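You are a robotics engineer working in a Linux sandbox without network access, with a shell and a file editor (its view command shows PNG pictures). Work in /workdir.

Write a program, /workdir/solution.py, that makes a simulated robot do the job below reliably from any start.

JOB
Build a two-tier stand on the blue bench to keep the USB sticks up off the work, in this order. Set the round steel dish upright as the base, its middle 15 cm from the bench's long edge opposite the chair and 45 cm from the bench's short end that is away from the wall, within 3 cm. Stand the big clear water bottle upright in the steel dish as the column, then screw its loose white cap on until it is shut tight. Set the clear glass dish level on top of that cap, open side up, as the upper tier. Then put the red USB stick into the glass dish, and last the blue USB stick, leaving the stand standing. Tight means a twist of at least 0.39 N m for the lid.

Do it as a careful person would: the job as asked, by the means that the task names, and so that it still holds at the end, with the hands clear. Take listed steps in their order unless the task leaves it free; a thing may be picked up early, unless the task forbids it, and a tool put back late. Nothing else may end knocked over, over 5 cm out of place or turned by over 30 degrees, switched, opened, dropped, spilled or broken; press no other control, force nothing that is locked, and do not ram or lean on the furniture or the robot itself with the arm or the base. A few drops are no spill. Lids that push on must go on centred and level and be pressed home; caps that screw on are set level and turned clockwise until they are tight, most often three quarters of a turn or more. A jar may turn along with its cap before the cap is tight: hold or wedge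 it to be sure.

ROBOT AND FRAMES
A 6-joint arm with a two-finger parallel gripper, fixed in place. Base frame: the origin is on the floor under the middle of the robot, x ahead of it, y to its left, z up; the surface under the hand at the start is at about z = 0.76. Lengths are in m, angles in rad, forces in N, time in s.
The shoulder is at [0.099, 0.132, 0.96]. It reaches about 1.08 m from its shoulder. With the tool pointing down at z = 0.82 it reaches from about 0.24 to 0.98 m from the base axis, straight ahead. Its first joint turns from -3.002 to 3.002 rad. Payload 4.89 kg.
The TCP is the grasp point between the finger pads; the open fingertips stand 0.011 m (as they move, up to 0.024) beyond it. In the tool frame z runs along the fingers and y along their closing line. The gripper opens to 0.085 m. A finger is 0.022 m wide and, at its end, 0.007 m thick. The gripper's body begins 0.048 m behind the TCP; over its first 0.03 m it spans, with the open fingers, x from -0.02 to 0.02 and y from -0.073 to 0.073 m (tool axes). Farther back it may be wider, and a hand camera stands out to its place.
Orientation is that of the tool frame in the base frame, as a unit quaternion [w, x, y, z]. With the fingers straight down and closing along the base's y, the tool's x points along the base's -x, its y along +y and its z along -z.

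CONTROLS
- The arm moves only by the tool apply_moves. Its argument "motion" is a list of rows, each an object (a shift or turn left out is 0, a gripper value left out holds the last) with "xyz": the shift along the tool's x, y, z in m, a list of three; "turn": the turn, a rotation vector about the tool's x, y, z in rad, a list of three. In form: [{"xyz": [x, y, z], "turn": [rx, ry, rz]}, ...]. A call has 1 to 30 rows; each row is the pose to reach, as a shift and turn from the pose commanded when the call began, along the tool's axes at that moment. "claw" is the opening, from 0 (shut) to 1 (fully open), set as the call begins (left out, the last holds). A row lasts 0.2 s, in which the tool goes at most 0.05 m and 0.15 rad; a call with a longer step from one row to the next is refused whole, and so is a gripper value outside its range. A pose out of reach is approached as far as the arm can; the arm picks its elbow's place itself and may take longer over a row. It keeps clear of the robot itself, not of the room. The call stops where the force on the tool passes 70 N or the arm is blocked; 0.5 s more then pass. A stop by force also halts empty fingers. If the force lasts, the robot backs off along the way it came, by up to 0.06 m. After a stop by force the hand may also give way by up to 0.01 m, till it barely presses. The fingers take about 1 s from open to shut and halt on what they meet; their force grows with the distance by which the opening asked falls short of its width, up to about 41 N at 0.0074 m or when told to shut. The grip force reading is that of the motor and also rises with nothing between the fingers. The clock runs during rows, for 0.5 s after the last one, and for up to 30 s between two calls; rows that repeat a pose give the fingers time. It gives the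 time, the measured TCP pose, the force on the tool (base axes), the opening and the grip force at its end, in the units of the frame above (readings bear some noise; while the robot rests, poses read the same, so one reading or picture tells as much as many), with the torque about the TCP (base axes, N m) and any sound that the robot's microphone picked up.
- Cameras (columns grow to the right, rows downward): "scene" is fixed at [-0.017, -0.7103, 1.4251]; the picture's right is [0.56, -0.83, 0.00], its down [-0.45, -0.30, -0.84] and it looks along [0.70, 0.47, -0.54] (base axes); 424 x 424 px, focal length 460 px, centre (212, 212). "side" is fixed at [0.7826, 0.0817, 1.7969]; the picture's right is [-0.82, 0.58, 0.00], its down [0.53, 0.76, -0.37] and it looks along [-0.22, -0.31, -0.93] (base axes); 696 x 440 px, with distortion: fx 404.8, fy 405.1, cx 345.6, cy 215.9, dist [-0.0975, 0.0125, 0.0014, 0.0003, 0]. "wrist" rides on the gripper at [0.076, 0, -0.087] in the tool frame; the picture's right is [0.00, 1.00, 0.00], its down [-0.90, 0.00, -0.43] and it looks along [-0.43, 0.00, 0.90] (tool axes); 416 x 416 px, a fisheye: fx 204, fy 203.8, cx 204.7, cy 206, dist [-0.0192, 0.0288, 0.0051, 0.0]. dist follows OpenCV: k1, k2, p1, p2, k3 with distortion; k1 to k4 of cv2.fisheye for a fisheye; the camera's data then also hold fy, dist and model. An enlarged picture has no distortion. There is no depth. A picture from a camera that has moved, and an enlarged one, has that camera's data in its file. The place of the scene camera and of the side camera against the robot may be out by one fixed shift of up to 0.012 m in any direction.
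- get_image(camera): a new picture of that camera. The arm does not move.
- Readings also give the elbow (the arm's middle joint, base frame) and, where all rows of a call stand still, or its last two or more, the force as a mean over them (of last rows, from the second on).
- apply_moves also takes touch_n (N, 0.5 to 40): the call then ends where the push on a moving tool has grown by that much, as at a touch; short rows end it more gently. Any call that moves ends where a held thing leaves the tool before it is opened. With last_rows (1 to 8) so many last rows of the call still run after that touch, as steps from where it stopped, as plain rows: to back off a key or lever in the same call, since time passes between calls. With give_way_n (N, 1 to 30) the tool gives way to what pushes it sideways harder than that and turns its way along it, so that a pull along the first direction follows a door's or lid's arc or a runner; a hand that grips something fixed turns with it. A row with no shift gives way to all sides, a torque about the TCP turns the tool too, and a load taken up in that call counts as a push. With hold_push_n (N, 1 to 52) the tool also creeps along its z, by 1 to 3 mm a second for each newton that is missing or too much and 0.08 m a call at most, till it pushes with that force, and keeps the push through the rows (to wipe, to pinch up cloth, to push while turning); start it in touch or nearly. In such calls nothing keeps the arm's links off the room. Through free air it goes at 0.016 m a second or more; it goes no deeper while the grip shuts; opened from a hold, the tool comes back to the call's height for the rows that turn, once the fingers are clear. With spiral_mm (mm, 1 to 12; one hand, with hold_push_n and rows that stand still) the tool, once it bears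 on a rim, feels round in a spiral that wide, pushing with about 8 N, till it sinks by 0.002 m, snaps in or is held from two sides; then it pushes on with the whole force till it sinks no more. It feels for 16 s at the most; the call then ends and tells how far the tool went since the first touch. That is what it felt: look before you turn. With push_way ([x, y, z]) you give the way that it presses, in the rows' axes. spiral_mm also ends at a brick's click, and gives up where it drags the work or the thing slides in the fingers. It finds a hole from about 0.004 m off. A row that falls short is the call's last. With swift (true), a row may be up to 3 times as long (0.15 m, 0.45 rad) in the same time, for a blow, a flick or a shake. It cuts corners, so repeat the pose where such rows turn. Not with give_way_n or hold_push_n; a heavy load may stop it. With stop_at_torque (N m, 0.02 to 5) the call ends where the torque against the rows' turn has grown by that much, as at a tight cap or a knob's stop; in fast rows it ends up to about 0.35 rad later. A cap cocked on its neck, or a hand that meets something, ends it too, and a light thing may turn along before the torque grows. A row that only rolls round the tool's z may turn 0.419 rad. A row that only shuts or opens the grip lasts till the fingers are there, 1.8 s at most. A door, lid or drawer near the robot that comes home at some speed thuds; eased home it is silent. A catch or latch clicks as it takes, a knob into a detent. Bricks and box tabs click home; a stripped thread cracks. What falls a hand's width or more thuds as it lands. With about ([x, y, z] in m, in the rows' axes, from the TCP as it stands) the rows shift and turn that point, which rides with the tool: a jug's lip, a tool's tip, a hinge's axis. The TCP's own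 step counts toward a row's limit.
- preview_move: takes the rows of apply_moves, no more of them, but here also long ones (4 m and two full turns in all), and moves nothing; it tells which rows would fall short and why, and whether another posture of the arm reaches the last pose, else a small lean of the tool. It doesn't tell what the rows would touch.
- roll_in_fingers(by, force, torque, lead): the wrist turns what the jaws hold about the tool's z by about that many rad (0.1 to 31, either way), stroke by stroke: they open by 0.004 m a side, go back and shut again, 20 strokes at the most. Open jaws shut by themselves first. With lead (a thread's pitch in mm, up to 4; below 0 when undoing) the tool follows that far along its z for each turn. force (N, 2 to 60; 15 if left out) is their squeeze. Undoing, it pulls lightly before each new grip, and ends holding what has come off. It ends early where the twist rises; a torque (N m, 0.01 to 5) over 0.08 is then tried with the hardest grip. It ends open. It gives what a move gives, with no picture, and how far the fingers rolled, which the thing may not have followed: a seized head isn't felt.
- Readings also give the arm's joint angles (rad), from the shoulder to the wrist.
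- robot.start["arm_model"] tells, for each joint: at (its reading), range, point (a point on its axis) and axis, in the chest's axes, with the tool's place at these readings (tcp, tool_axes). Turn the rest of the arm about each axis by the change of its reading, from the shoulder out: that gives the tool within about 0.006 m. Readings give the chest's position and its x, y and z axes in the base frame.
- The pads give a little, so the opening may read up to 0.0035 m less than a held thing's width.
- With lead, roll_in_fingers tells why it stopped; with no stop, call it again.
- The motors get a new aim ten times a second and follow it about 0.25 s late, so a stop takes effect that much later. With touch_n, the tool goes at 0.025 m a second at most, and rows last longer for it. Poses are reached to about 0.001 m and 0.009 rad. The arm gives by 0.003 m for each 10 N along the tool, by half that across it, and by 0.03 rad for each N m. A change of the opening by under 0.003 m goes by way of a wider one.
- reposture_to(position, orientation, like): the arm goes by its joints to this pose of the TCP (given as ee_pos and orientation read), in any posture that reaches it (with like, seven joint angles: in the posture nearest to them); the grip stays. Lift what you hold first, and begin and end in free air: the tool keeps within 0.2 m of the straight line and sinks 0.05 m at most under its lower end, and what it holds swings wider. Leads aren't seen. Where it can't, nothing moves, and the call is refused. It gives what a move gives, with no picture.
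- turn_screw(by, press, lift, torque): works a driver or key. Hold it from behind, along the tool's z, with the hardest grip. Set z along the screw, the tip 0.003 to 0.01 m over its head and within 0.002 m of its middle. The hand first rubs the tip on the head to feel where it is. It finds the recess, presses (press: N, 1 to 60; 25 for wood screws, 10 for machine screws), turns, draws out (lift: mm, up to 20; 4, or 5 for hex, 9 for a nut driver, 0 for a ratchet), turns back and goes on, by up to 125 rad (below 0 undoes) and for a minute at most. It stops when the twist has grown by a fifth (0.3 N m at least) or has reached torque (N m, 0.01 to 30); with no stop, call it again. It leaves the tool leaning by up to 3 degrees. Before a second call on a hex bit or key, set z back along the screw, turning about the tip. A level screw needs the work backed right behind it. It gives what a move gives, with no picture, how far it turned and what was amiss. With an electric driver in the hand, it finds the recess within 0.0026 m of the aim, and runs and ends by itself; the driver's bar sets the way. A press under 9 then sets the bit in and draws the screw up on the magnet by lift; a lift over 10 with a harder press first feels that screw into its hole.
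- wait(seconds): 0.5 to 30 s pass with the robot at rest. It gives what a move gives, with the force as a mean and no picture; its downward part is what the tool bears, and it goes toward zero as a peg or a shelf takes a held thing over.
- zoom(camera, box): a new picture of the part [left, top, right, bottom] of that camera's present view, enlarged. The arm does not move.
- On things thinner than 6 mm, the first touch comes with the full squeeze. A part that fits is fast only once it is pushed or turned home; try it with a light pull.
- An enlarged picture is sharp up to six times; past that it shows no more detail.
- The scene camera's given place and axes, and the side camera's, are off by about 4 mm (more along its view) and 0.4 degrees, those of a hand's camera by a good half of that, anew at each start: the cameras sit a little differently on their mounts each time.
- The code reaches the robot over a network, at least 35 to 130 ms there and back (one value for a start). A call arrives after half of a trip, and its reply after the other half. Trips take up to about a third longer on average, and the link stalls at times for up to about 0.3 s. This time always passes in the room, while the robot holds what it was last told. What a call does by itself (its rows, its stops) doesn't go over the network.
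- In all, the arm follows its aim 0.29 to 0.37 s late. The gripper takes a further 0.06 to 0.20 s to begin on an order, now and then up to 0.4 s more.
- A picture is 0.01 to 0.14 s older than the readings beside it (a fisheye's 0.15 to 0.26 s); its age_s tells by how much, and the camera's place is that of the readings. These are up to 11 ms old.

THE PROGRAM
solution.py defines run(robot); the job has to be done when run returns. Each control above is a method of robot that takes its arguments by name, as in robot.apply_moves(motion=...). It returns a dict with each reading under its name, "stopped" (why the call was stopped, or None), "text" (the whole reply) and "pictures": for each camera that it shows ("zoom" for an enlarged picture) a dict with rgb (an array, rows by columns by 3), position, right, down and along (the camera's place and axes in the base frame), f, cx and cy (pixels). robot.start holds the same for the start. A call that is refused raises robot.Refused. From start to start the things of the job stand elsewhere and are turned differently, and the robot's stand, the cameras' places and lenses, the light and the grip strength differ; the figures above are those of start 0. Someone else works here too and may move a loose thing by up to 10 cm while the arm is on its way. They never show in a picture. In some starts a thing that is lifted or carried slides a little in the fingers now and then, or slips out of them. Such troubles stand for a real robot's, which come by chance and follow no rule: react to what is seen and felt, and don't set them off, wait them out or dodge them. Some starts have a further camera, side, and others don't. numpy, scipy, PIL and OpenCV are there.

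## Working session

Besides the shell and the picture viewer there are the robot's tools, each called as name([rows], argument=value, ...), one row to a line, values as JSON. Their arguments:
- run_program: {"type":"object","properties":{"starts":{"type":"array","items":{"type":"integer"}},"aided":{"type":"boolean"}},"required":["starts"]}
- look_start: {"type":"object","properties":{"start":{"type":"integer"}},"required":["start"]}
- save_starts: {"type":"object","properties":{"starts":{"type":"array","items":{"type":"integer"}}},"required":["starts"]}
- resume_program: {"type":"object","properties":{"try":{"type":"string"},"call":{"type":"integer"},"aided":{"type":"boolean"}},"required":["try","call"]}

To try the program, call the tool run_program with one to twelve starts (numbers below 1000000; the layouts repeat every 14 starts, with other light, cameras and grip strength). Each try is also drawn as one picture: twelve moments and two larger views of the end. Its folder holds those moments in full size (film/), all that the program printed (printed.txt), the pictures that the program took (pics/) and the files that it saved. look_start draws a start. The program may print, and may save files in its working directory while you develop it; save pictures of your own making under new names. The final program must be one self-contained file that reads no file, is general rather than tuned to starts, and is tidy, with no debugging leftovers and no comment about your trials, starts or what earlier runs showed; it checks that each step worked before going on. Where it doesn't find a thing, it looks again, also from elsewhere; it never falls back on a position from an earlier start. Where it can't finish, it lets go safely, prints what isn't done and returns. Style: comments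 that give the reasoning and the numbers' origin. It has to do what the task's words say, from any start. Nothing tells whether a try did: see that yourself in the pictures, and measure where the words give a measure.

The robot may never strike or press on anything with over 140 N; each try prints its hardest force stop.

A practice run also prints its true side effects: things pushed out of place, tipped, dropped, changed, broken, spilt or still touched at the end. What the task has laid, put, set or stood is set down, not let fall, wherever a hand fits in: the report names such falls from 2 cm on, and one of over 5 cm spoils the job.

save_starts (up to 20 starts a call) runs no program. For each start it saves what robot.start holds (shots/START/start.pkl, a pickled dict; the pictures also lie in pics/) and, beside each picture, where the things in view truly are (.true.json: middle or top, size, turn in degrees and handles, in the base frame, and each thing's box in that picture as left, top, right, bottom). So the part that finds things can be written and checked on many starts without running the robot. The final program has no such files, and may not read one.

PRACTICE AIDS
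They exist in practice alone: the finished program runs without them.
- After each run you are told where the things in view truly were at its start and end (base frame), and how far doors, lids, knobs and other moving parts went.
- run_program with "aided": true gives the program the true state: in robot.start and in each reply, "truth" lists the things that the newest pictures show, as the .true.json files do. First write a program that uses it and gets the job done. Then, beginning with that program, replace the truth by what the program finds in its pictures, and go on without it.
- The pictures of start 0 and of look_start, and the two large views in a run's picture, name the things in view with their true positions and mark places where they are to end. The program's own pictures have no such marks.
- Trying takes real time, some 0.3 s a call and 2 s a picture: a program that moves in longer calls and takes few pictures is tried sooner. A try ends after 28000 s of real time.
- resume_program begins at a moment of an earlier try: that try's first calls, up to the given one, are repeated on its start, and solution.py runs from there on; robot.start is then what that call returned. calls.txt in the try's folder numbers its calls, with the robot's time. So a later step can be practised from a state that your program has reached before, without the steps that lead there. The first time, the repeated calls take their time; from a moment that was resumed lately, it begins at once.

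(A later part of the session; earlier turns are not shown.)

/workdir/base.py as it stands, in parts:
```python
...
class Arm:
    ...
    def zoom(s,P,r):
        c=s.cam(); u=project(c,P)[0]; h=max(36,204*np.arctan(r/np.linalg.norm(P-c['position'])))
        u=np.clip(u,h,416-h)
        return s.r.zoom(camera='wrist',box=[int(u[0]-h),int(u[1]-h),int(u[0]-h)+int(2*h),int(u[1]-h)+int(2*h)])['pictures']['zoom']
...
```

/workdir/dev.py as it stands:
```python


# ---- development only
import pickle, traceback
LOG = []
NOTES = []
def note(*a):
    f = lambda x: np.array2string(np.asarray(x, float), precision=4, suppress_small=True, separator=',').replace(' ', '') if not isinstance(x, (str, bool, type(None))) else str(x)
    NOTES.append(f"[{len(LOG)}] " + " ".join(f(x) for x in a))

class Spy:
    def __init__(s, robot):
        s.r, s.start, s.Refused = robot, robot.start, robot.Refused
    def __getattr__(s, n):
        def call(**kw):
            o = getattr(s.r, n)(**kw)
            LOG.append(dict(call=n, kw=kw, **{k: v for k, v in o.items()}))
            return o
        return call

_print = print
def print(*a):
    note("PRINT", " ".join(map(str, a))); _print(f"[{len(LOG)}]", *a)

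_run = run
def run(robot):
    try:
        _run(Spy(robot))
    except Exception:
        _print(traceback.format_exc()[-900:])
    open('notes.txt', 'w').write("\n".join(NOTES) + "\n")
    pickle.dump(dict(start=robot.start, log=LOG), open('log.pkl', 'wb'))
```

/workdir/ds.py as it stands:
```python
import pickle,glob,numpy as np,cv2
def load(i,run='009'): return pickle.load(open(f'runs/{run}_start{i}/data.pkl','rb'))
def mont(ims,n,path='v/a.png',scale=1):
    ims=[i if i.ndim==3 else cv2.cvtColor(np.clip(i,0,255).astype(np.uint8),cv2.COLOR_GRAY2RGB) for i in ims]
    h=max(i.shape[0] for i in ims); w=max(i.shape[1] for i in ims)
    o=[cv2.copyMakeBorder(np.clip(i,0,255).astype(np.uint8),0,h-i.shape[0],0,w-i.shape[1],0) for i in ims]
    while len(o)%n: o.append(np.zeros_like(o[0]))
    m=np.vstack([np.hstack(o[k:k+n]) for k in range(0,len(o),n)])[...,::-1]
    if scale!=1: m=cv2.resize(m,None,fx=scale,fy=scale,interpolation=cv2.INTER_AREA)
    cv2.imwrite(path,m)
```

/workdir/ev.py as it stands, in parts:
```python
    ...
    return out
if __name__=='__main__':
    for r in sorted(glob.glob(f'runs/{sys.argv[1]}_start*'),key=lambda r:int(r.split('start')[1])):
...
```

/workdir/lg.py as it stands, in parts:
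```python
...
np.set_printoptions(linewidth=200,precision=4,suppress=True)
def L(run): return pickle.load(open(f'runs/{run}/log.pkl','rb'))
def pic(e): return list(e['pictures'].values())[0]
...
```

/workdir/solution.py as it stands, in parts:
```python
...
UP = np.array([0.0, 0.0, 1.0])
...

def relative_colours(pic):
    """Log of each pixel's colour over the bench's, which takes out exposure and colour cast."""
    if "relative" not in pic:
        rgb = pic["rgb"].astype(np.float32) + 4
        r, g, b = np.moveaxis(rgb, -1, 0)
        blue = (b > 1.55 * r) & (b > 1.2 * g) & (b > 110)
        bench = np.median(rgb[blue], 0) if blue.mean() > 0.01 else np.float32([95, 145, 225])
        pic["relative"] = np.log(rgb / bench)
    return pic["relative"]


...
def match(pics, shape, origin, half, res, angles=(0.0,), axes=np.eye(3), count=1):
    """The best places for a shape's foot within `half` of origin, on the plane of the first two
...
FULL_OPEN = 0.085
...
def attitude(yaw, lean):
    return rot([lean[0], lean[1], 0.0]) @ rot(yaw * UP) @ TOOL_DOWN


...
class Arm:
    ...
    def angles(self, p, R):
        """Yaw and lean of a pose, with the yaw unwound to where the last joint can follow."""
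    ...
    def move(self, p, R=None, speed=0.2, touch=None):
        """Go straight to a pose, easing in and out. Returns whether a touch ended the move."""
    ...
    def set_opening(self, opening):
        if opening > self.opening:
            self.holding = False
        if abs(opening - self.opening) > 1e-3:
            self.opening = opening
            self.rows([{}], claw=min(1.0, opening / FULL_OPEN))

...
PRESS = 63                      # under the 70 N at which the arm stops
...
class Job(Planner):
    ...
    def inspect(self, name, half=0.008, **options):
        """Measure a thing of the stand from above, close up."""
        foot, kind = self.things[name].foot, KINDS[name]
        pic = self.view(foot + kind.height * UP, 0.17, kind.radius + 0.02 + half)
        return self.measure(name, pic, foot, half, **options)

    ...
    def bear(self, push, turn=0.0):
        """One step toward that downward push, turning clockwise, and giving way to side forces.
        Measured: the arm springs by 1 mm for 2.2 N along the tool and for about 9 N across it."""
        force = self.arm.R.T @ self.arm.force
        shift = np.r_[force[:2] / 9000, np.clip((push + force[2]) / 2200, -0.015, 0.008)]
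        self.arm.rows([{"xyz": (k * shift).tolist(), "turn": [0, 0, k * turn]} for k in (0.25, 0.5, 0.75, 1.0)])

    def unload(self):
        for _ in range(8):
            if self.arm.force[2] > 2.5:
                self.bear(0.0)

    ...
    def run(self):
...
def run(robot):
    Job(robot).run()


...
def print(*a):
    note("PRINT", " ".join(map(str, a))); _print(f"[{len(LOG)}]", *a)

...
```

```bash
cd /workdir && for r in 003 004 005 006 007 008 010 011 012 013 014; do echo "== $r"; grep -n "hold_push\|stop_at_torque\|set_opening(0.0[0-9]\|claw=0\.[0-9]" runs/${r}_start0/solution.py | cut -c1-170 | head -8; head -c 600 runs/${r}_start0/printed.txt | head -3 | cut -c1-200; done; head -5 runs/015_start3/calls.txt | cut -c1-200
```

```text
== 003
at rim t 5.9 p [0.7127, -0.1778, 0.7887] F [-0.2, 0.3, 1.4] M [0.01, -0.03, -0.02] w 0.0304 g 0.0 j6 -0.466 stop None
      steel parts dish [0.713, -0.139, 0.768] yaw -83.0 tilt 0 [0.76, 0.777]
pinch t 7.9 p [0.7133, -0.1777, 0.7914] F [0.4, 0.8, 5.1] M [0.36, 0.0, -0.03] w 0.0073 g 41.0 j6 -0.468 stop None
== 004
71:    o=A.take(robot.apply_moves(motion=[{}]*8,hold_push_n=20)); A.sync(); show(A,'push',L,B,S)
74:        o=A.take(robot.apply_moves(motion=rows,hold_push_n=30,stop_at_torque=.5)); show(A,'turn',L,B,S)
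over t 49.0 p [0.7134, -0.1032, 0.9989] F [-0.5, -0.3, -0.5] M [0.0, 0.03, -0.03] w 0.0316 g 40.1 j6 -2.859 stop None
      lid [0.713, -0.103, 0.98] yaw -127.0 tilt 0 [0.972, 0.988]
      distilled water bottle [0.712, -0.103, 0.858] yaw -66.0 tilt 0 [0.764, 0.952]
== 005
73:    o=A.take(robot.apply_moves(motion=[{}]*8,hold_push_n=20)); A.sync(); show(A,'push',L,B,S)
76:        o=A.take(robot.apply_moves(motion=rows,hold_push_n=30,stop_at_torque=.5)); show(A,'turn',L,B,S)
over t 49.0 p [0.7134, -0.1032, 0.9989] F [-0.5, -0.3, -0.5] M [0.0, 0.03, -0.03] w 0.0316 g 40.1 j6 -2.859 stop None
      lid [0.713, -0.103, 0.98] yaw -127.0 tilt 0 [0.972, 0.988]
      distilled water bottle [0.712, -0.103, 0.858] yaw -66.0 tilt 0 [0.764, 0.952]
== 006
74:    o=A.take(robot.apply_moves(motion=[{}]*8,hold_push_n=52)); A.sync(); brief(A,'push')
77:        o=A.take(robot.apply_moves(motion=rows,hold_push_n=52)); brief(A,'turn')
start 66.7 [0.7128, -0.1029, 0.9674] F [-0.8, 3.1, 29.4] M [0.02, 0.29, 0.07] w 0.0314 j6 1.138 L ([0.713, -0.104, 0.948], 4.0, 0) B ([0.713, -0.103, 0.858], -68.0, 0) S -84.0  []
push 69.2 [0.7135, -0.1026, 0.9666] F [-4.7, 1.7, 53.2] M [0.05, 0.16, -0.02] w 0.0314 j6 1.138 L ([0.714, -0.104, 0.948], 4.0, 0) B ([0.714, -0.103, 0.858], -69.0, 0) S -84.0  []
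turn 70.8 [0.7136, -0.1026, 0.9661] F [-2.4, 3.5, 51.1] M [0.06, 0.2, 0.04] w 0.0314 j6 1.339 L ([0.714, -0.104, 0.947], -8.0, 0) B ([0.714, -0.103, 0.858], -69.0, 0) S -84.0  []
== 007
79:        o=A.take(robot.apply_moves(motion=[{}]*8,hold_push_n=52)); A.sync(); brief(A,'push')
83:            o=A.take(robot.apply_moves(motion=rows,hold_push_n=52)); brief(A,'turn')
start 68.3 [0.7137, -0.1042, 0.9671] F [0.7, 0.4, 29.2] M [-0.07, 0.32, 0.26] w 0.0314 j6 1.627 L ([0.713, -0.105, 0.947], -24.0, 0) B ([0.714, -0.105, 0.858], -76.0, 0) S -84.0  []
open 71.8 [0.7137, -0.1043, 0.9672] F [0.2, -0.8, -0.6] M [-0.01, 0.02, 0.0] w 0.0504 j6 1.63 L ([0.714, -0.105, 0.948], -25.0, 0) B ([0.714, -0.105, 0.858], -76.0, 0) S -84.0  []
touch 79.1 [0.7124, -0.1051, 0.9798] F [-0.4, 0.1, 1.3] M [0.01, -0.04, -0.02] w 0.0165 j6 3.06 L ([0.714, -0.105, 0.948], -25.0, 0) B ([0.714, -0.105, 0.858], -76.0, 0) S -84.0 stopped in row 3: the 
== 008
80:        o=A.take(robot.apply_moves(motion=[{}]*8,hold_push_n=52)); A.sync(); brief(A,'push')
84:            o=A.take(robot.apply_moves(motion=rows,hold_push_n=52)); brief(A,'turn')
start 68.3 [0.7137, -0.1042, 0.9671] F [0.7, 0.4, 29.2] M [-0.07, 0.32, 0.26] w 0.0314 j6 1.627 L ([0.713, -0.105, 0.947], -24.0, 0) B ([0.714, -0.105, 0.858], -76.0, 0) S -84.0  []
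open 71.8 [0.7137, -0.1043, 0.9672] F [0.2, -0.8, -0.6] M [-0.01, 0.02, 0.0] w 0.0504 j6 1.63 L ([0.714, -0.105, 0.948], -25.0, 0) B ([0.714, -0.105, 0.858], -76.0, 0) S -84.0  []
touch 82.5 [0.7126, -0.1037, 0.9796] F [-0.8, -0.2, 1.1] M [-0.01, -0.03, -0.01] w 0.0163 j6 -1.553 L ([0.714, -0.105, 0.948], -25.0, 0) B ([0.714, -0.105, 0.858], -76.0, 0) S -84.0 stopped in row 3: 
== 010
995:        stopped = arm.rows(motion, hold_push_n=20, stop_at_torque=0.13, about=[held.p[0], 0, 0])
1019:        arm.set_opening(0.022)
1022:        arm.rows([{}] * 8, hold_push_n=52)
[280] tighten: the cap is not tight
[463] done
== 011
== 012
== 013
995:        stopped = arm.rows(motion, hold_push_n=20, stop_at_torque=0.13, about=[held.p[0], 0, 0])
1019:        arm.set_opening(0.022)
1022:        arm.rows([{}] * 8, hold_push_n=52)
1129:        arm.rows([{}]*3,hold_push_n=8,spiral_mm=4); show('spiral')
== 014
1004:        stopped = arm.rows(motion, hold_push_n=20, stop_at_torque=0.13, about=[held.p[0], 0, 0])
1028:        arm.set_opening(0.022)
1031:        arm.rows([{}] * 8, hold_push_n=52)
1 0.1 s get_image
2 3.4 s apply_moves
3 4.3 s apply_moves
4 4.4 s zoom
5 5.3 s apply_moves
```

```bash
cd /workdir && cut -c1-190 runs/006_start0/printed.txt | head -30; echo; cut -c1-190 runs/008_start0/printed.txt | head -40
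```

```text
start 66.7 [0.7128, -0.1029, 0.9674] F [-0.8, 3.1, 29.4] M [0.02, 0.29, 0.07] w 0.0314 j6 1.138 L ([0.713, -0.104, 0.948], 4.0, 0) B ([0.713, -0.103, 0.858], -68.0, 0) S -84.0  []
push 69.2 [0.7135, -0.1026, 0.9666] F [-4.7, 1.7, 53.2] M [0.05, 0.16, -0.02] w 0.0314 j6 1.138 L ([0.714, -0.104, 0.948], 4.0, 0) B ([0.714, -0.103, 0.858], -69.0, 0) S -84.0  []
turn 70.8 [0.7136, -0.1026, 0.9661] F [-2.4, 3.5, 51.1] M [0.06, 0.2, 0.04] w 0.0314 j6 1.339 L ([0.714, -0.104, 0.947], -8.0, 0) B ([0.714, -0.103, 0.858], -69.0, 0) S -84.0  []
turn 72.3 [0.7136, -0.1028, 0.9656] F [-3.0, 2.6, 51.3] M [0.06, 0.22, 0.22] w 0.0314 j6 1.532 L ([0.714, -0.104, 0.947], -18.0, 0) B ([0.714, -0.103, 0.858], -69.0, 0) S -84.0  []
turn 73.9 [0.7142, -0.1028, 0.9604] F [-1.2, 1.9, 43.6] M [0.06, 0.14, 0.21] w 0.0309 j6 1.728 L ([0.714, -0.104, 0.947], -22.0, 0) B ([0.714, -0.103, 0.858], -70.0, 0) S -84.0  []
turn 75.5 [0.7148, -0.1035, 0.9586] F [0.6, 2.2, 50.1] M [0.05, 0.2, 0.34] w 0.0309 j6 1.929 L ([0.714, -0.104, 0.947], -30.0, 0) B ([0.715, -0.104, 0.858], -76.0, 0) S -84.0  []
turn 77.0 [0.7147, -0.1043, 0.9579] F [1.3, -0.8, 50.9] M [0.03, 0.16, 0.41] w 0.0309 j6 2.126 L ([0.714, -0.105, 0.947], -40.0, 0) B ([0.715, -0.105, 0.858], -84.0, 0) S -85.0  []
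turn 78.6 [0.7147, -0.1039, 0.9576] F [-2.1, -1.1, 52.5] M [0.08, 0.08, 0.41] w 0.0309 j6 2.327 L ([0.714, -0.104, 0.947], -51.0, 0) B ([0.714, -0.105, 0.858], -95.0, 0) S -85.0  []
turn 80.2 [0.7146, -0.104, 0.9574] F [0.3, -0.1, 51.4] M [0.04, 0.07, 0.46] w 0.0309 j6 2.524 L ([0.714, -0.104, 0.947], -61.0, 0) B ([0.714, -0.104, 0.858], -105.0, 0) S -85.0  []
turn 81.8 [0.7149, -0.1045, 0.957] F [-0.1, 1.3, 49.8] M [0.06, 0.15, 0.42] w 0.0309 j6 2.721 L ([0.714, -0.104, 0.947], -72.0, 0) B ([0.714, -0.104, 0.858], -116.0, 0) S -86.0  []
deeper 82.7 [0.715, -0.1042, 0.957] F [-1.3, -0.3, 51.1] M [0.04, 0.19, 0.25] w 0.0309 j6 2.728 L ([0.715, -0.104, 0.947], -73.0, 0) B ([0.715, -0.104, 0.858], -117.0, 0) S -86.0  []
turn 84.1 [0.7145, -0.1043, 0.9565] F [0.3, -1.1, 52.3] M [0.08, -0.01, 0.43] w 0.0309 j6 2.843 L ([0.714, -0.104, 0.947], -78.0, 0) B ([0.714, -0.104, 0.858], -122.0, 0) S -86.0  []
deeper 85.1 [0.715, -0.1045, 0.9565] F [-2.1, 0.0, 54.1] M [0.06, 0.15, 0.22] w 0.0309 j6 2.85 L ([0.715, -0.104, 0.947], -79.0, 0) B ([0.714, -0.104, 0.858], -123.0, 0) S -86.0  []
turn 86.5 [0.7149, -0.1042, 0.9555] F [-1.1, 1.1, 52.0] M [0.05, 0.03, 0.38] w 0.0309 j6 2.962 L ([0.714, -0.104, 0.947], -84.0, 0) B ([0.714, -0.104, 0.858], -127.0, 0) S -86.0  []
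deeper 87.4 [0.7147, -0.1041, 0.9555] F [0.0, 1.5, 54.7] M [0.02, -0.01, 0.23] w 0.0309 j6 2.967 L ([0.714, -0.104, 0.947], -84.0, 0) B ([0.714, -0.104, 0.858], -128.0, 0) S -86.0  []
turn 88.9 [0.7148, -0.1047, 0.9548] F [0.9, 2.6, 52.6] M [0.03, -0.03, 0.35] w 0.0309 j6 3.047 L ([0.714, -0.105, 0.947], -88.0, 0) B ([0.714, -0.104, 0.858], -131.0, 0) S -87.0  []

start 68.3 [0.7137, -0.1042, 0.9671] F [0.7, 0.4, 29.2] M [-0.07, 0.32, 0.26] w 0.0314 j6 1.627 L ([0.713, -0.105, 0.947], -24.0, 0) B ([0.714, -0.105, 0.858], -76.0, 0) S -84.0  []
open 71.8 [0.7137, -0.1043, 0.9672] F [0.2, -0.8, -0.6] M [-0.01, 0.02, 0.0] w 0.0504 j6 1.63 L ([0.714, -0.105, 0.948], -25.0, 0) B ([0.714, -0.105, 0.858], -76.0, 0) S -84.0  []
touch 82.5 [0.7126, -0.1037, 0.9796] F [-0.8, -0.2, 1.1] M [-0.01, -0.03, -0.01] w 0.0163 j6 -1.553 L ([0.714, -0.105, 0.948], -25.0, 0) B ([0.714, -0.105, 0.858], -76.0, 0) S -84.0 stopped 
push 85.4 [0.7129, -0.1039, 0.9783] F [-6.0, 2.3, 50.6] M [0.06, 0.27, 0.01] w 0.0172 j6 -1.555 L ([0.716, -0.106, 0.947], -25.0, 0) B ([0.715, -0.105, 0.858], -76.0, 1) S -84.0  []
turn 87.2 [0.7137, -0.1028, 0.9782] F [-3.6, 3.5, 50.4] M [0.11, 0.26, 0.27] w 0.0172 j6 -1.363 L ([0.716, -0.105, 0.947], -35.0, 0) B ([0.716, -0.105, 0.858], -81.0, 0) S -85.0  []
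turn 88.8 [0.7151, -0.1029, 0.9781] F [-1.3, 3.8, 52.1] M [0.04, 0.06, 0.46] w 0.0172 j6 -1.164 L ([0.718, -0.106, 0.947], -45.0, 0) B ([0.718, -0.105, 0.858], -88.0, 0) S -90.0  []
turn 90.4 [0.7153, -0.1033, 0.978] F [-1.5, 3.8, 51.5] M [-0.02, 0.14, 0.36] w 0.0176 j6 -0.97 L ([0.718, -0.106, 0.947], -52.0, 0) B ([0.718, -0.106, 0.858], -94.0, 0) S -91.0  []
turn 92.9 [0.7158, -0.1037, 0.978] F [0.6, 2.5, 54.9] M [0.03, 0.1, 0.39] w 0.0181 j6 -0.764 L ([0.718, -0.107, 0.947], -62.0, 0) B ([0.718, -0.106, 0.858], -104.0, 0) S -91.0  []
turn 94.7 [0.7158, -0.1042, 0.9774] F [0.2, 2.1, 56.1] M [0.05, 0.18, 0.38] w 0.0184 j6 -0.569 L ([0.718, -0.106, 0.947], -65.0, 0) B ([0.718, -0.106, 0.858], -106.0, 0) S -92.0  []
turn 97.2 [0.7154, -0.1045, 0.977] F [-0.7, 0.8, 56.8] M [-0.03, 0.22, 0.41] w 0.0192 j6 -0.365 L ([0.718, -0.106, 0.947], -66.0, 0) B ([0.718, -0.106, 0.858], -107.0, 0) S -92.0  []
turn 98.8 [0.7154, -0.105, 0.9768] F [-0.4, -1.8, 56.8] M [-0.03, 0.21, 0.36] w 0.02 j6 -0.166 L ([0.718, -0.106, 0.947], -67.0, 0) B ([0.718, -0.106, 0.858], -108.0, 0) S -92.0  []
up 102.3 [0.713, -0.1043, 0.9795] F [0.3, -0.1, 0.7] M [-0.03, -0.01, 0.0] w 0.0159 j6 -0.154 L ([0.717, -0.106, 0.947], -68.0, 0) B ([0.718, -0.106, 0.858], -109.0, 0) S -93.0 stopped in ro
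touch 110.8 [0.7173, -0.1062, 0.9794] F [-0.1, 0.1, 1.4] M [0.01, -0.01, 0.02] w 0.0221 j6 -1.56 L ([0.718, -0.106, 0.947], -68.0, 0) B ([0.718, -0.106, 0.858], -109.0, 0) S -93.0 stopped in
push 113.2 [0.718, -0.1067, 0.9781] F [-5.8, 2.9, 52.0] M [0.15, 0.24, 0.01] w 0.0239 j6 -1.559 L ([0.72, -0.107, 0.947], -68.0, 0) B ([0.719, -0.107, 0.858], -109.0, 1) S -93.0  []
turn 115.0 [0.7192, -0.1057, 0.9782] F [-0.3, 4.3, 50.3] M [0.09, 0.09, 0.38] w 0.0243 j6 -1.377 L ([0.721, -0.106, 0.947], -78.0, 0) B ([0.721, -0.106, 0.858], -119.0, 0) S -100.0  []
turn 116.5 [0.7204, -0.1065, 0.9781] F [-0.2, 2.5, 53.2] M [0.03, 0.0, 0.43] w 0.0246 j6 -1.18 L ([0.722, -0.108, 0.947], -89.0, 0) B ([0.722, -0.107, 0.858], -130.0, 0) S -107.0  []
turn 118.1 [0.7202, -0.1066, 0.9782] F [2.2, 3.9, 51.8] M [0.0, 0.08, 0.42] w 0.0244 j6 -0.979 L ([0.722, -0.108, 0.947], -100.0, 0) B ([0.722, -0.108, 0.858], -141.0, 0) S -108.0  []
turn 120.9 [0.7204, -0.107, 0.9781] F [0.8, -0.1, 55.3] M [-0.12, 0.0, 0.52] w 0.0245 j6 -0.78 L ([0.722, -0.109, 0.947], -111.0, 0) B ([0.722, -0.109, 0.858], -151.0, 0) S -109.0  []
turn 122.5 [0.7204, -0.1073, 0.9783] F [1.0, 1.3, 55.6] M [-0.1, 0.12, 0.49] w 0.0245 j6 -0.576 L ([0.722, -0.109, 0.947], -123.0, 0) B ([0.722, -0.109, 0.858], -162.0, 0) S -110.0  []
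turn 125.0 [0.7203, -0.1078, 0.9782] F [0.5, 2.1, 58.8] M [-0.17, 0.18, 0.5] w 0.0245 j6 -0.382 L ([0.721, -0.109, 0.947], -134.0, 0) B ([0.722, -0.109, 0.858], -174.0, 0) S -111.0  []
turn 126.6 [0.7204, -0.1077, 0.9783] F [0.9, 0.2, 59.5] M [-0.12, 0.2, 0.52] w 0.0238 j6 -0.182 L ([0.721, -0.109, 0.947], -145.0, 0) B ([0.721, -0.109, 0.858], 176.0, 0) S -111.0  []
up 129.3 [0.7186, -0.107, 0.9794] F [0.2, 0.4, 3.1] M [-0.02, -0.04, 0.0] w 0.0218 j6 -0.162 L ([0.719, -0.108, 0.948], -146.0, 1) B ([0.72, -0.108, 0.858], 174.0, 1) S -112.0  []
touch 138.0 [0.7193, -0.1082, 0.9797] F [-0.5, -0.2, 0.9] M [-0.02, 0.0, 0.0] w 0.0078 j6 -1.566 L ([0.721, -0.109, 0.947], -146.0, 0) B ([0.721, -0.109, 0.858], 174.0, 0) S -112.0 stopped i
push 140.4 [0.7195, -0.1085, 0.9787] F [-3.7, 2.2, 52.3] M [0.14, 0.16, -0.03] w 0.0082 j6 -1.566 L ([0.722, -0.109, 0.947], -146.0, 0) B ([0.722, -0.109, 0.858], 174.0, 0) S -112.0  []
turn 142.1 [0.7209, -0.1077, 0.9785] F [-2.6, 4.1, 52.0] M [0.07, 0.1, 0.36] w 0.0082 j6 -1.384 L ([0.723, -0.109, 0.947], -156.0, 0) B ([0.723, -0.108, 0.858], 165.0, 0) S -112.0  []
turn 143.6 [0.7214, -0.1084, 0.9788] F [0.6, 3.2, 51.0] M [0.01, -0.02, 0.38] w 0.0084 j6 -1.182 L ([0.724, -0.11, 0.947], -163.0, 0) B ([0.724, -0.109, 0.858], 158.0, 0) S -116.0  []
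turn 145.2 [0.7213, -0.108, 0.9787] F [0.2, 3.1, 51.2] M [-0.03, 0.03, 0.4] w 0.0084 j6 -0.976 L ([0.724, -0.11, 0.947], -174.0, 0) B ([0.724, -0.109, 0.858], 147.0, 0) S -117.0  []
turn 147.8 [0.7216, -0.1088, 0.9787] F [1.5, 2.4, 56.5] M [-0.07, 0.11, 0.42] w 0.0085 j6 -0.784 L ([0.724, -0.11, 0.947], 177.0, 1) B ([0.724, -0.11, 0.858], 138.0, 0) S -117.0  []
turn 149.3 [0.7218, -0.109, 0.9784] F [2.5, 0.5, 54.8] M [-0.14, 0.07, 0.41] w 0.0085 j6 -0.579 L ([0.724, -0.11, 0.947], 176.0, 0) B ([0.724, -0.11, 0.858], 136.0, 0) S -118.0  []
turn 151.9 [0.7222, -0.1097, 0.9785] F [2.6, -1.5, 57.3] M [-0.22, 0.17, 0.4] w 0.0087 j6 -0.377 L ([0.723, -0.11, 0.947], 174.0, 1) B ([0.724, -0.11, 0.858], 135.0, 0) S -118.0  []
turn 153.5 [0.7216, -0.1105, 0.9785] F [0.1, -2.2, 58.8] M [-0.25, 0.23, 0.38] w 0.0087 j6 -0.18 L ([0.722, -0.11, 0.947], 168.0, 0) B ([0.723, -0.11, 0.858], 129.0, 0) S -119.0  []
up 156.2 [0.719, -0.109, 0.9801] F [0.2, -1.1, 4.1] M [-0.03, -0.06, 0.01] w 0.0069 j6 -0.169 L ([0.72, -0.108, 0.948], 167.0, 1) B ([0.721, -0.109, 0.858], 128.0, 1) S -119.0  []
```

```bash
cd /workdir && cat > exp_palm.py <<'EOF'

def _run(robot):
    J = Job(robot); arm = J.arm
    def show(tag):
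        e = LOG[-1]; t = {x['name']: x for x in e.get('truth', []) if abs(x['centre'][0]-.81)<.03 and abs(x['centre'][1]+.1)<.03}
        s = ' '.join(f"{k[:3]} {v['centre'][:2]} {v['yaw']} {v['tilt']}" for k, v in t.items())
        yaw = np.degrees(arm.angles(arm.p, arm.R)[0])
        note(tag, arm.p, round(yaw,1), arm.force, arm.torque, arm.width, s)
    top = np.array([0.8085, -0.0996, 0.9558])
    R = attitude(0.7, (0, 0))
    arm.set_opening(FULL_OPEN)
    arm.move(top + 0.05 * UP, R)
    arm.move(top - 0.02 * UP, R, 0.05)
    arm.move(top - 0.085 * UP, R, 0.012, touch=2.5); show('touch')
    robot.get_image(camera='wrist'); robot.zoom(camera='scene', box=[150,100,350,300])
    for k in range(12):
        J.bear(PRESS, 0.15 * (arm.force[2] > PRESS - 8)); show('twist')
    robot.get_image(camera='wrist')
    J.unload(); show('unl')
    arm.move(top + 0.05 * UP, speed=0.04); show('up')
EOF
cat parts/*.py dev.py exp_palm.py > solution.py && python -c "import solution"
```

```text
(no output)
```

resume_program(try="015_start3", call=164, aided=true)

```text
start 3: the program ran to its end; ended at 272 s after 5 calls; force stops 0; side effects: water bottle/cap is still touched; picture: runs/016_start3/film.png
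truly, at the start (base frame, m): steel parts dish middle [0.881, -0.128, 0.768], turned -165.0 degrees; bare bench strip top [0.79, -0.6, 0.76], turned 90.0 degrees; distilled water bottle middle [0.871, 0.114, 0.854], turned -161.0 degrees; glass dish middle [0.811, -0.583, 0.775], turned 172.0 degrees; lid middle [0.77, 0.17, 0.768], turned 90.0 degrees; usb stick middle [0.719, -0.108, 0.764], turned 70.0 degrees; usb stick middle [0.896, -0.255, 0.764], turned 85.0 degrees
truly, at the end (base frame, m): steel parts dish middle [0.809, -0.099, 0.768], turned -165.0 degrees; bare bench strip top [0.79, -0.6, 0.76], turned 90.0 degrees; distilled water bottle middle [0.808, -0.099, 0.858], turned 164.0 degrees; glass dish middle [0.811, -0.583, 0.775], turned 172.0 degrees; lid middle [0.808, -0.099, 0.948], turned -41.0 degrees; usb stick middle [0.719, -0.258, 0.764], turned 135.0 degrees; usb stick middle [0.896, -0.255, 0.764], turned 85.0 degrees; solder reel middle [0.98, -0.02, 0.772], turned 90.0 degrees; battery tester middle [1.025, -0.15, 0.767], turned 90.0 degrees; battery test button middle [1.059, -0.119, 0.775], slid to -0.0 (shut 0.0, open 0.002); lid middle [0.97, -0.335, 0.878], turned 100.0 degrees; soldering station plug middle [0.975, 0.11, 0.794], turned 90.0 degrees; alcohol bottle middle [0.97, -0.335, 0.821], turned 100.0 degrees; soldering station cord middle [1.059, 0.109, 0.781]; soldering iron rest middle [1.155, -0.035, 0.784], turned 90.0 degrees; soldering iron middle [1.155, -0.035, 0.796], turned 90.0 degrees
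truly, parts that move: battery test button slides from 0 (shut) to 2 (open) mm: -0 at the start, -0 to -0 on the way, -0 at the end; soldering station dial turns from 0 (shut) to 240 (open) degrees: 0 at the start, 0 to 0 on the way, 0 at the end; soldering station power switch turns from -12 (shut) to 12 (open) degrees: -12 at the start, -12 to -12 on the way, -12 at the end; straight tweezers leg turns from 0 (shut) to 2 (open) degrees: -0 at the start, -0 to -0 on the way, -0 at the end
Traceback (most recent call last):
  File "solution.py", line 1151, in run
    _run(Spy(robot))
    ~~~~^^^^^^^^^^^^
  File "solution.py", line 1169, in _run
    arm.move(top - 0.085 * UP, R, 0.012, touch=2.5); show('touch')
                                                     ~~~~^^^^^^^^^
  File "solution.py", line 1160, in show
    e = LOG[-1]; t = {x['name']: x for x in e.get('truth', []) if abs(x['centre'][0]-.81)<.03 and abs(x['centre'][1]+.1)<.03}
                                                                      ~^^^^^^^^^^
KeyError: 'centre'
```

```bash
cd /workdir && sed -i "s/if abs(x\['centre'\]\[0\]-.81)/if 'centre' in x and abs(x['centre'][0]-.81)/" exp_palm.py && cat parts/*.py dev.py exp_palm.py > solution.py && python -c "import solution"
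```

```text
(no output)
```

resume_program(try="015_start3", call=164, aided=true)

```text
start 3: the program ran to its end; ended at 299 s after 24 calls; force stops 0; side effects: none; picture: runs/017_start3/film.png
truly, at the start (base frame, m): steel parts dish middle [0.881, -0.128, 0.768], turned -165.0 degrees; bare bench strip top [0.79, -0.6, 0.76], turned 90.0 degrees; distilled water bottle middle [0.871, 0.114, 0.854], turned -161.0 degrees; glass dish middle [0.811, -0.583, 0.775], turned 172.0 degrees; lid middle [0.77, 0.17, 0.768], turned 90.0 degrees; usb stick middle [0.719, -0.108, 0.764], turned 70.0 degrees; usb stick middle [0.896, -0.255, 0.764], turned 85.0 degrees
truly, at the end (base frame, m): steel parts dish middle [0.81, -0.099, 0.768], turned -167.0 degrees; bare bench strip top [0.79, -0.6, 0.76], turned 90.0 degrees; distilled water bottle middle [0.81, -0.1, 0.858], turned 110.0 degrees; glass dish middle [0.811, -0.583, 0.775], turned 172.0 degrees; lid middle [0.81, -0.1, 0.947], turned -107.0 degrees; usb stick middle [0.719, -0.258, 0.764], turned 135.0 degrees; usb stick middle [0.896, -0.255, 0.764], turned 85.0 degrees; solder reel middle [0.98, -0.02, 0.772], turned 90.0 degrees; lid middle [0.97, -0.335, 0.878], turned 100.0 degrees; battery tester middle [1.025, -0.15, 0.767], turned 90.0 degrees; soldering station plug middle [0.975, 0.11, 0.794], turned 90.0 degrees; battery test button middle [1.059, -0.119, 0.775], slid to -0.0 (shut 0.0, open 0.002); alcohol bottle middle [0.97, -0.335, 0.821], turned 100.0 degrees; soldering station cord middle [1.059, 0.109, 0.781]; soldering iron rest middle [1.155, -0.035, 0.784], turned 90.0 degrees; soldering iron middle [1.155, -0.035, 0.796], turned 90.0 degrees
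truly, parts that move: battery test button slides from 0 (shut) to 2 (open) mm: -0 at the start, -0 to -0 on the way, -0 at the end
```

```bash
cd /workdir && cat runs/017_start3/notes.txt
```

```text
[5] touch [0.8086,-0.1002,0.9074] 39.9 [0.3,1.1,0.] [-0.03,0.04,0.] 0.0852 ste [0.809, -0.099] -165.0 0 dis [0.808, -0.099] 164.0 0 lid [0.808, -0.099] -41.0 0
[8] twist [0.8091,-0.1,0.907] 40.3 [-1.6,-0.9,16.1] [0.07,-0.04,-0.05] 0.0852 ste [0.809, -0.099] -165.0 0 dis [0.808, -0.099] 164.0 0 lid [0.809, -0.099] -41.0 0
[9] twist [0.8094,-0.1004,0.9069] 40.4 [-1.9,-0.4,28.3] [0.06,0.,-0.01] 0.0852 ste [0.809, -0.099] -165.0 0 dis [0.808, -0.1] 164.0 0 lid [0.809, -0.1] -40.0 0
[10] twist [0.81,-0.1007,0.9066] 40.5 [-4.1,0.9,42.9] [0.05,0.02,0.01] 0.0852 ste [0.809, -0.099] -165.0 0 dis [0.809, -0.1] 164.0 0 lid [0.809, -0.1] -40.0 0
[11] twist [0.81,-0.1005,0.9064] 40.5 [-4.,1.,56.3] [0.1,0.18,0.03] 0.0852 ste [0.809, -0.099] -165.0 0 dis [0.809, -0.1] 164.0 0 lid [0.809, -0.1] -40.0 0
[12] twist [0.8099,-0.1009,0.9063] 32.5 [-3.3,2.,62.] [0.15,0.23,0.35] 0.0852 ste [0.809, -0.099] -165.0 0 dis [0.809, -0.1] 164.0 0 lid [0.809, -0.1] -48.0 0
[13] twist [0.8099,-0.1004,0.9062] 24.2 [-1.5,0.5,62.4] [0.13,0.23,0.45] 0.0852 ste [0.809, -0.099] -165.0 0 dis [0.809, -0.1] 160.0 0 lid [0.809, -0.1] -56.0 0
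[14] twist [0.8104,-0.1006,0.9062] 15.3 [-0.2,0.4,63.8] [0.1,0.31,0.47] 0.0852 ste [0.809, -0.099] -165.0 0 dis [0.81, -0.1] 152.0 0 lid [0.81, -0.1] -65.0 0
[15] twist [0.8103,-0.1007,0.9062] 6.7 [-2.1,0.,62.6] [0.13,0.19,0.44] 0.0852 ste [0.81, -0.099] -166.0 0 dis [0.81, -0.1] 144.0 0 lid [0.81, -0.1] -73.0 0
[16] twist [0.8098,-0.1008,0.9062] -1.7 [-0.3,0.2,61.2] [0.18,0.29,0.56] 0.0852 ste [0.81, -0.099] -166.0 0 dis [0.809, -0.1] 135.0 0 lid [0.809, -0.1] -81.0 0
[17] twist [0.8103,-0.1006,0.9062] -10.6 [-1.6,1.5,63.7] [0.12,0.27,0.46] 0.0852 ste [0.81, -0.099] -166.0 0 dis [0.81, -0.1] 127.0 0 lid [0.81, -0.1] -90.0 0
[18] twist [0.8104,-0.1005,0.9062] -18.8 [-0.4,-0.3,63.3] [0.17,0.33,0.45] 0.0852 ste [0.81, -0.099] -167.0 0 dis [0.81, -0.1] 119.0 0 lid [0.81, -0.1] -98.0 0
[19] twist [0.8104,-0.1009,0.9062] -27.3 [-1.3,-1.1,64.1] [0.17,0.25,0.45] 0.0852 ste [0.81, -0.099] -167.0 0 dis [0.81, -0.1] 111.0 0 lid [0.81, -0.1] -106.0 0
[23] unl [0.8081,-0.0998,0.9075] -28.4 [0.9,-0.3,1.] [-0.02,0.05,0.01] 0.0852 ste [0.81, -0.099] -167.0 0 dis [0.809, -0.1] 110.0 1 lid [0.809, -0.099] -107.0 1
[24] up [0.8079,-0.0996,1.0049] -28.4 [-0.6,0.2,0.] [0.,0.03,-0.02] 0.0852 ste [0.81, -0.099] -167.0 0 dis [0.81, -0.1] 110.0 0 lid [0.81, -0.1] -107.0 0
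```

```bash
cd /workdir && grep -h "in hand" runs/015_start*/notes.txt | sort -k4,4 -s | cut -c1-100; python ev.py 015 | cut -c1-200; python lg.py 015_start5 pics 183 181 $(grep "in hand" runs/015_start5/notes.txt | grep -v cap | sed 's/\].*//;s/\[//' | tr '\n' ' ')
```

```text
[273] in hand blue USB stick 0.56 [-0.336,0.4696,-0.] 0.018
[268] in hand blue USB stick 0.3408 [1.188,0.0686,-0.] 0.0179
[292] in hand blue USB stick 0.51 [0.9576,-0.1678,-0.] 0.0178
[370] in hand blue USB stick 0.285 [-0.5371,0.2313,-0.] 0.0181
[407] in hand blue USB stick 0.5614 [-1.2702,0.064,-0.] 0.0178
[288] in hand blue USB stick 0.5877 [-0.2575,-0.0504,-0.] 0.0181
[216] in hand glass dish 0.4864 [-0.0144,0.2028,0.] 0.069
[211] in hand glass dish 0.5835 [-0.2313,-0.1791,0.] 0.0692
[234] in hand glass dish 0.3264 [0.0353,0.0836,-0.] 0.0695
[267] in hand glass dish 0.1613 [1.2928,0.3619,0.] 0.0681
[321] in hand glass dish 0.3324 [-0.1248,-0.3334,-0.] 0.0695
[233] in hand glass dish 0.3339 [0.1025,0.1756,-0.] 0.0693
[245] in hand red USB stick 0.7971 [-0.3302,0.0022,0.] 0.0178
[241] in hand red USB stick 0.8277 [2.3783,-0.2868,-0.] 0.018
[263] in hand red USB stick 0.7681 [-1.1222,-0.3029,0.] 0.0179
[295] in hand red USB stick 0.851 [-0.6924,0.3299,-0.] 0.0179
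[371] in hand red USB stick 0.8112 [-1.144,-0.0641,0.] 0.0182
[261] in hand red USB stick 0.8972 [0.5643,-0.0488,-0.] 0.0177
[137] in hand water bottle 0.5575 [0.2803,0.0374,0.] 0.0269
[121] in hand water bottle 0.3811 [0.1255,-0.0228,0.] 0.0272
[131] in hand water bottle 0.538 [-0.0703,0.0583,-0.] 0.0268
[153] in hand water bottle 0.3983 [0.4014,0.212,-0.] 0.0265
[154] in hand water bottle 0.5302 [0.0398,0.023,0.] 0.0267
[136] in hand water bottle 0.4879 [-0.3172,0.151,0.] 0.0271
[162] in hand white cap 0.6957 [0.0632,-0.0968,-0.] 0.0312
[147] in hand white cap 0.7406 [1.2437,-0.1604,-0.] 0.0315
[157] in hand white cap 0.7069 [0.0091,-0.1504,-0.] 0.0318
[195] in hand white cap 0.6726 [0.2545,0.0326,0.] 0.0312
[183] in hand white cap 0.6373 [-1.6607,-0.8722,0.] 0.0317
[175] in hand white cap 0.6844 [-0.0643,-0.3327,-0.] 0.0319
015_start1
   94 released steel  [ 0.733 -0.242  0.785]->[ 0.686 -0.261  0.768] tilt 0 yaw -85.0->-83.0 hand [ 0.69 -0.26  0.93] d 0.15 since 93 stopped in row 10: the held thing left the to
   168 slide distil [-0.3 -0.1 -2.6] tilt 0->0 z0.858
   221 slide lid [-0.1 -1.7 -8.3] tilt 0->0 z0.947
   251 released usb0 [ 0.761 -0.149  0.977]->[ 0.763 -0.151  0.964] tilt 0 yaw 150.0->149.0 hand [ 0.75 -0.15  1.  ] d 0.02 since 250 
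015_start2
   155 slide distil [ 1.1  0.1 -2.9] tilt 0->0 z0.858
   186 MOVED glass  [ 0.753 -0.595  0.775]->[ 0.694 -0.638  0.775] tilt 0 yaw -179.0->-179.0 hand [ 0.75 -0.59  0.85] d 0.08 since 185 
   216 slide lid [ 0.7 -0.1 -8.4] tilt 0->0 z0.947
   246 released usb0 [ 0.761 -0.047  0.977]->[ 0.763 -0.046  0.964] tilt 0 yaw -15.0->-17.0 hand [ 0.77 -0.05  1.  ] d 0.02 since 245 
015_start3
   239 slide lid [-2.5 -0.  -7.8] tilt 0->0 z0.947
   268 released usb0 [ 0.811 -0.1    0.976]->[ 0.813 -0.1    0.964] tilt 0 yaw 165.0->165.0 hand [ 0.8 -0.1  1. ] d 0.02 since 267 
015_start4
   173 slide lid [ 0.3 -0.3 -2.1] tilt 0->0 z0.982
   261 slide glass  [-2.  -0.2 -0.6] tilt 0->1 z1.002
   272 slide lid [-3.6 -0.1 -8.7] tilt 0->0 z0.947
   289 slide usb0 [0.2 0.  1.8] tilt 1->0 z1.018
   300 released usb0 [ 0.809 -0.097  0.974]->[ 0.808 -0.099  0.964] tilt 0 yaw 45.0->45.0 hand [ 0.82 -0.09  0.99] d 0.02 since 299 
015_start5
   256 slide lid [-0.3  0.1 -2.6] tilt 0->0 z0.947
   257 slide lid [-0.1  0.3  2. ] tilt 0->0 z0.947
   326 slide lid [-2.  -0.1 -7.3] tilt 0->0 z0.947
   341 MOVED usb0 [ 0.744 -0.031  0.764]->[ 0.729 -0.08   0.764] tilt 0 yaw 79.0->79.0 hand [ 0.75 -0.03  0.83] d 0.07 since 339 
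   342 MOVED usb0 [ 0.729 -0.08   0.764]->[ 0.721 -0.107  0.764] tilt 0 yaw 79.0->79.0 hand [ 0.74 -0.03  0.83] d 0.08 since 341 
   378 slide glass  [-0.9  2.5 -0.8] tilt 0->0 z0.97
   379 released usb0 [ 0.813 -0.146  0.975]->[ 0.812 -0.146  0.964] tilt 0 yaw 150.0->151.0 hand [ 0.8  -0.14  0.99] d 0.02 since 378 
015_start6
   114 MOVED distil [0.839 0.08  0.854]->[0.84  0.08  0.865] tilt 0 yaw 15.0->15.0 hand [0.84 0.08 0.98] d 0.12 since 113 
   115 MOVED distil [0.84  0.08  0.865]->[ 0.822 -0.103  0.854] tilt 0 yaw 15.0->-28.0 hand [ 0.82 -0.11  0.99] d 0.23 since 114 stopped in row 13: the held thing left the to
   156 released lid [0.719 0.22  0.783]->[0.717 0.112 0.768] tilt 0 yaw 90.0->157.0 hand [0.72 0.07 0.93] d 0.21 since 155 stopped in row 18: the held thing left the to
   180 slide distil [-0.  -0.2 -2.7] tilt 0->0 z0.858
   238 slide lid [-0.7 -0.1 -7.4] tilt 0->0 z0.947
   266 released usb0 [ 0.761 -0.051  0.977]->[ 0.761 -0.051  0.964] tilt 0 yaw 30.0->30.0 hand [ 0.77 -0.05  1.  ] d 0.02 since 265 
```

View /workdir/v/a.png

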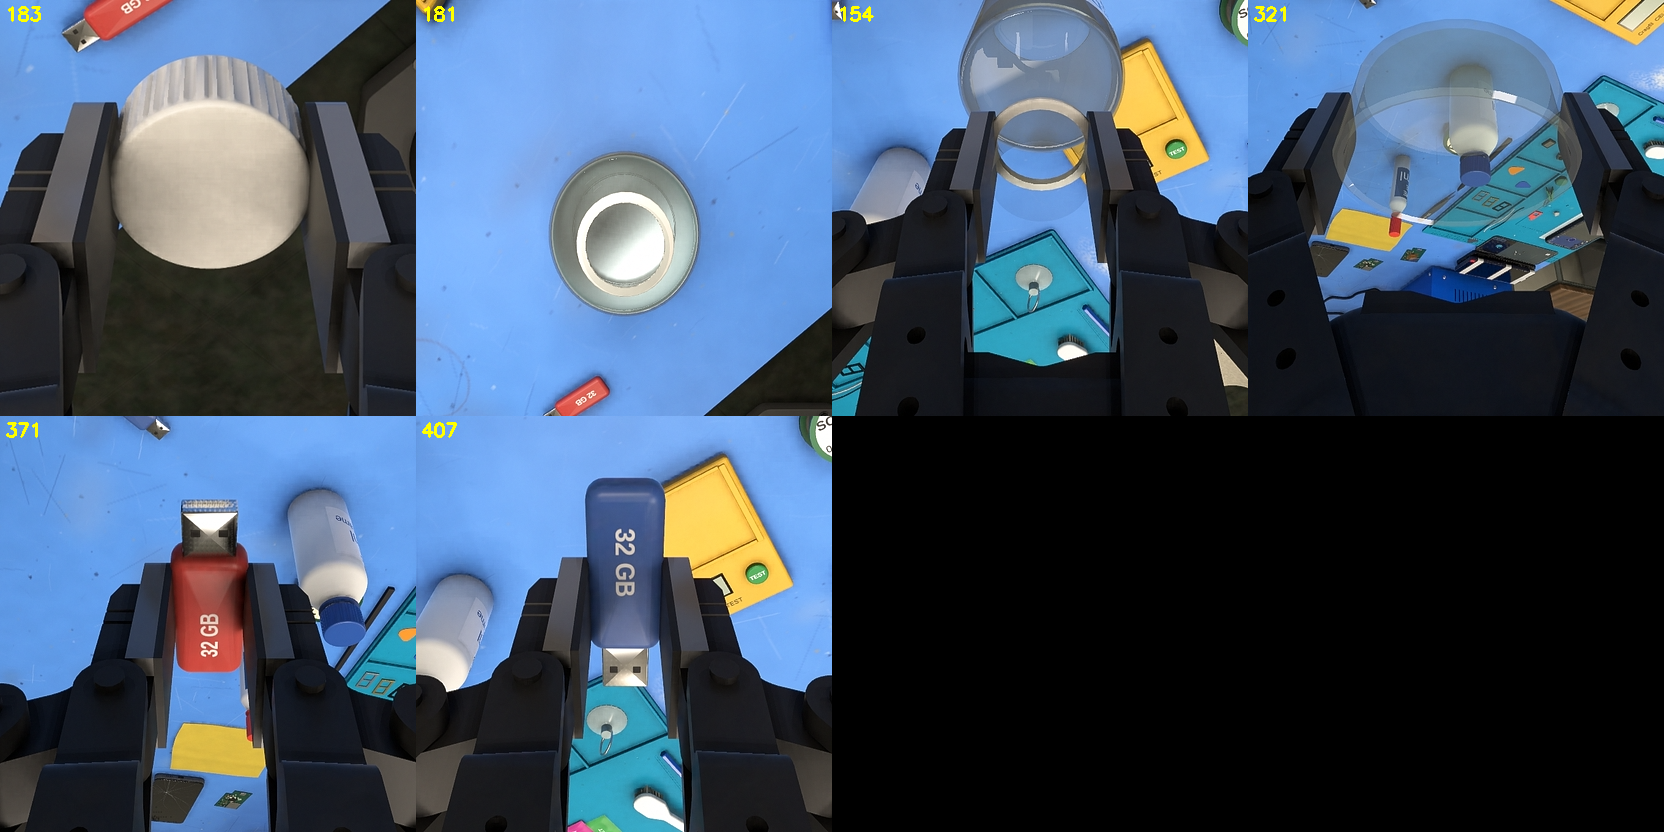

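```bash
cd /workdir && cat > replay.py <<'EOF'
"""Replay a logged try through its own solution.py and collect the pictures given to match()."""
import importlib.util, pickle, sys, inspect, numpy as np
class Fake:
    class Refused(Exception): pass
    def __init__(s, D): s.start, s.log, s.k = D['start'], D['log'], 0
    def __getattr__(s, n):
        def call(**kw):
            e = s.log[s.k]; s.k += 1
            assert e['call'] == n, (s.k, n, e['call'])
            return e
        return call
def replay(run):
    spec = importlib.util.spec_from_file_location('sol', f'runs/{run}/solution.py'); m = importlib.util.module_from_spec(spec)
    sys.modules['sol'] = m; spec.loader.exec_module(m)
    fake = Fake(pickle.load(open(f'runs/{run}/log.pkl', 'rb'))); out = []
    m._print = lambda *a: None
    J = m.Job(fake)
    close = J.arm.close_picture
    def spy(point, radius):
        pic = close(point, radius)
        st = [f.function for f in inspect.stack()[1:5]]
        out.append(dict(k=fake.k, pic={a: b for a, b in pic.items() if a != 'relative'}, by=st, point=point, p=J.arm.p, R=J.arm.R, level=J.level,
                        load=J.load and (J.load[0], J.load[1].p, J.load[1].R), things={n: (q.foot.copy(), q.angle) for n, q in J.things.items()},
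                        truth=fake.log[fake.k - 1].get('truth')))
        return pic
    J.arm.close_picture = spy
    try: J.run()
    except Exception as e: print(run, 'ended', repr(e))
    pickle.dump(out, open(f'runs/{run}/views.pkl', 'wb'))
if __name__ == '__main__':
    for r in sys.argv[1:]: replay(r)
EOF
(python replay.py 015_start1 015_start2 015_start3 & python replay.py 015_start4 015_start5 015_start6; wait); ls -la runs/015_start*/views.pkl
```

```text
-rw-r--r-- 1 agent agent 26642511 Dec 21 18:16 runs/015_start1/views.pkl
-rw-r--r-- 1 agent agent 27687984 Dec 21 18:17 runs/015_start2/views.pkl
-rw-r--r-- 1 agent agent 27169579 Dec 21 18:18 runs/015_start3/views.pkl
-rw-r--r-- 1 agent agent 37602790 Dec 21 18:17 runs/015_start4/views.pkl
-rw-r--r-- 1 agent agent 28734189 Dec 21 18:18 runs/015_start5/views.pkl
-rw-r--r-- 1 agent agent 28215130 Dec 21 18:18 runs/015_start6/views.pkl
```

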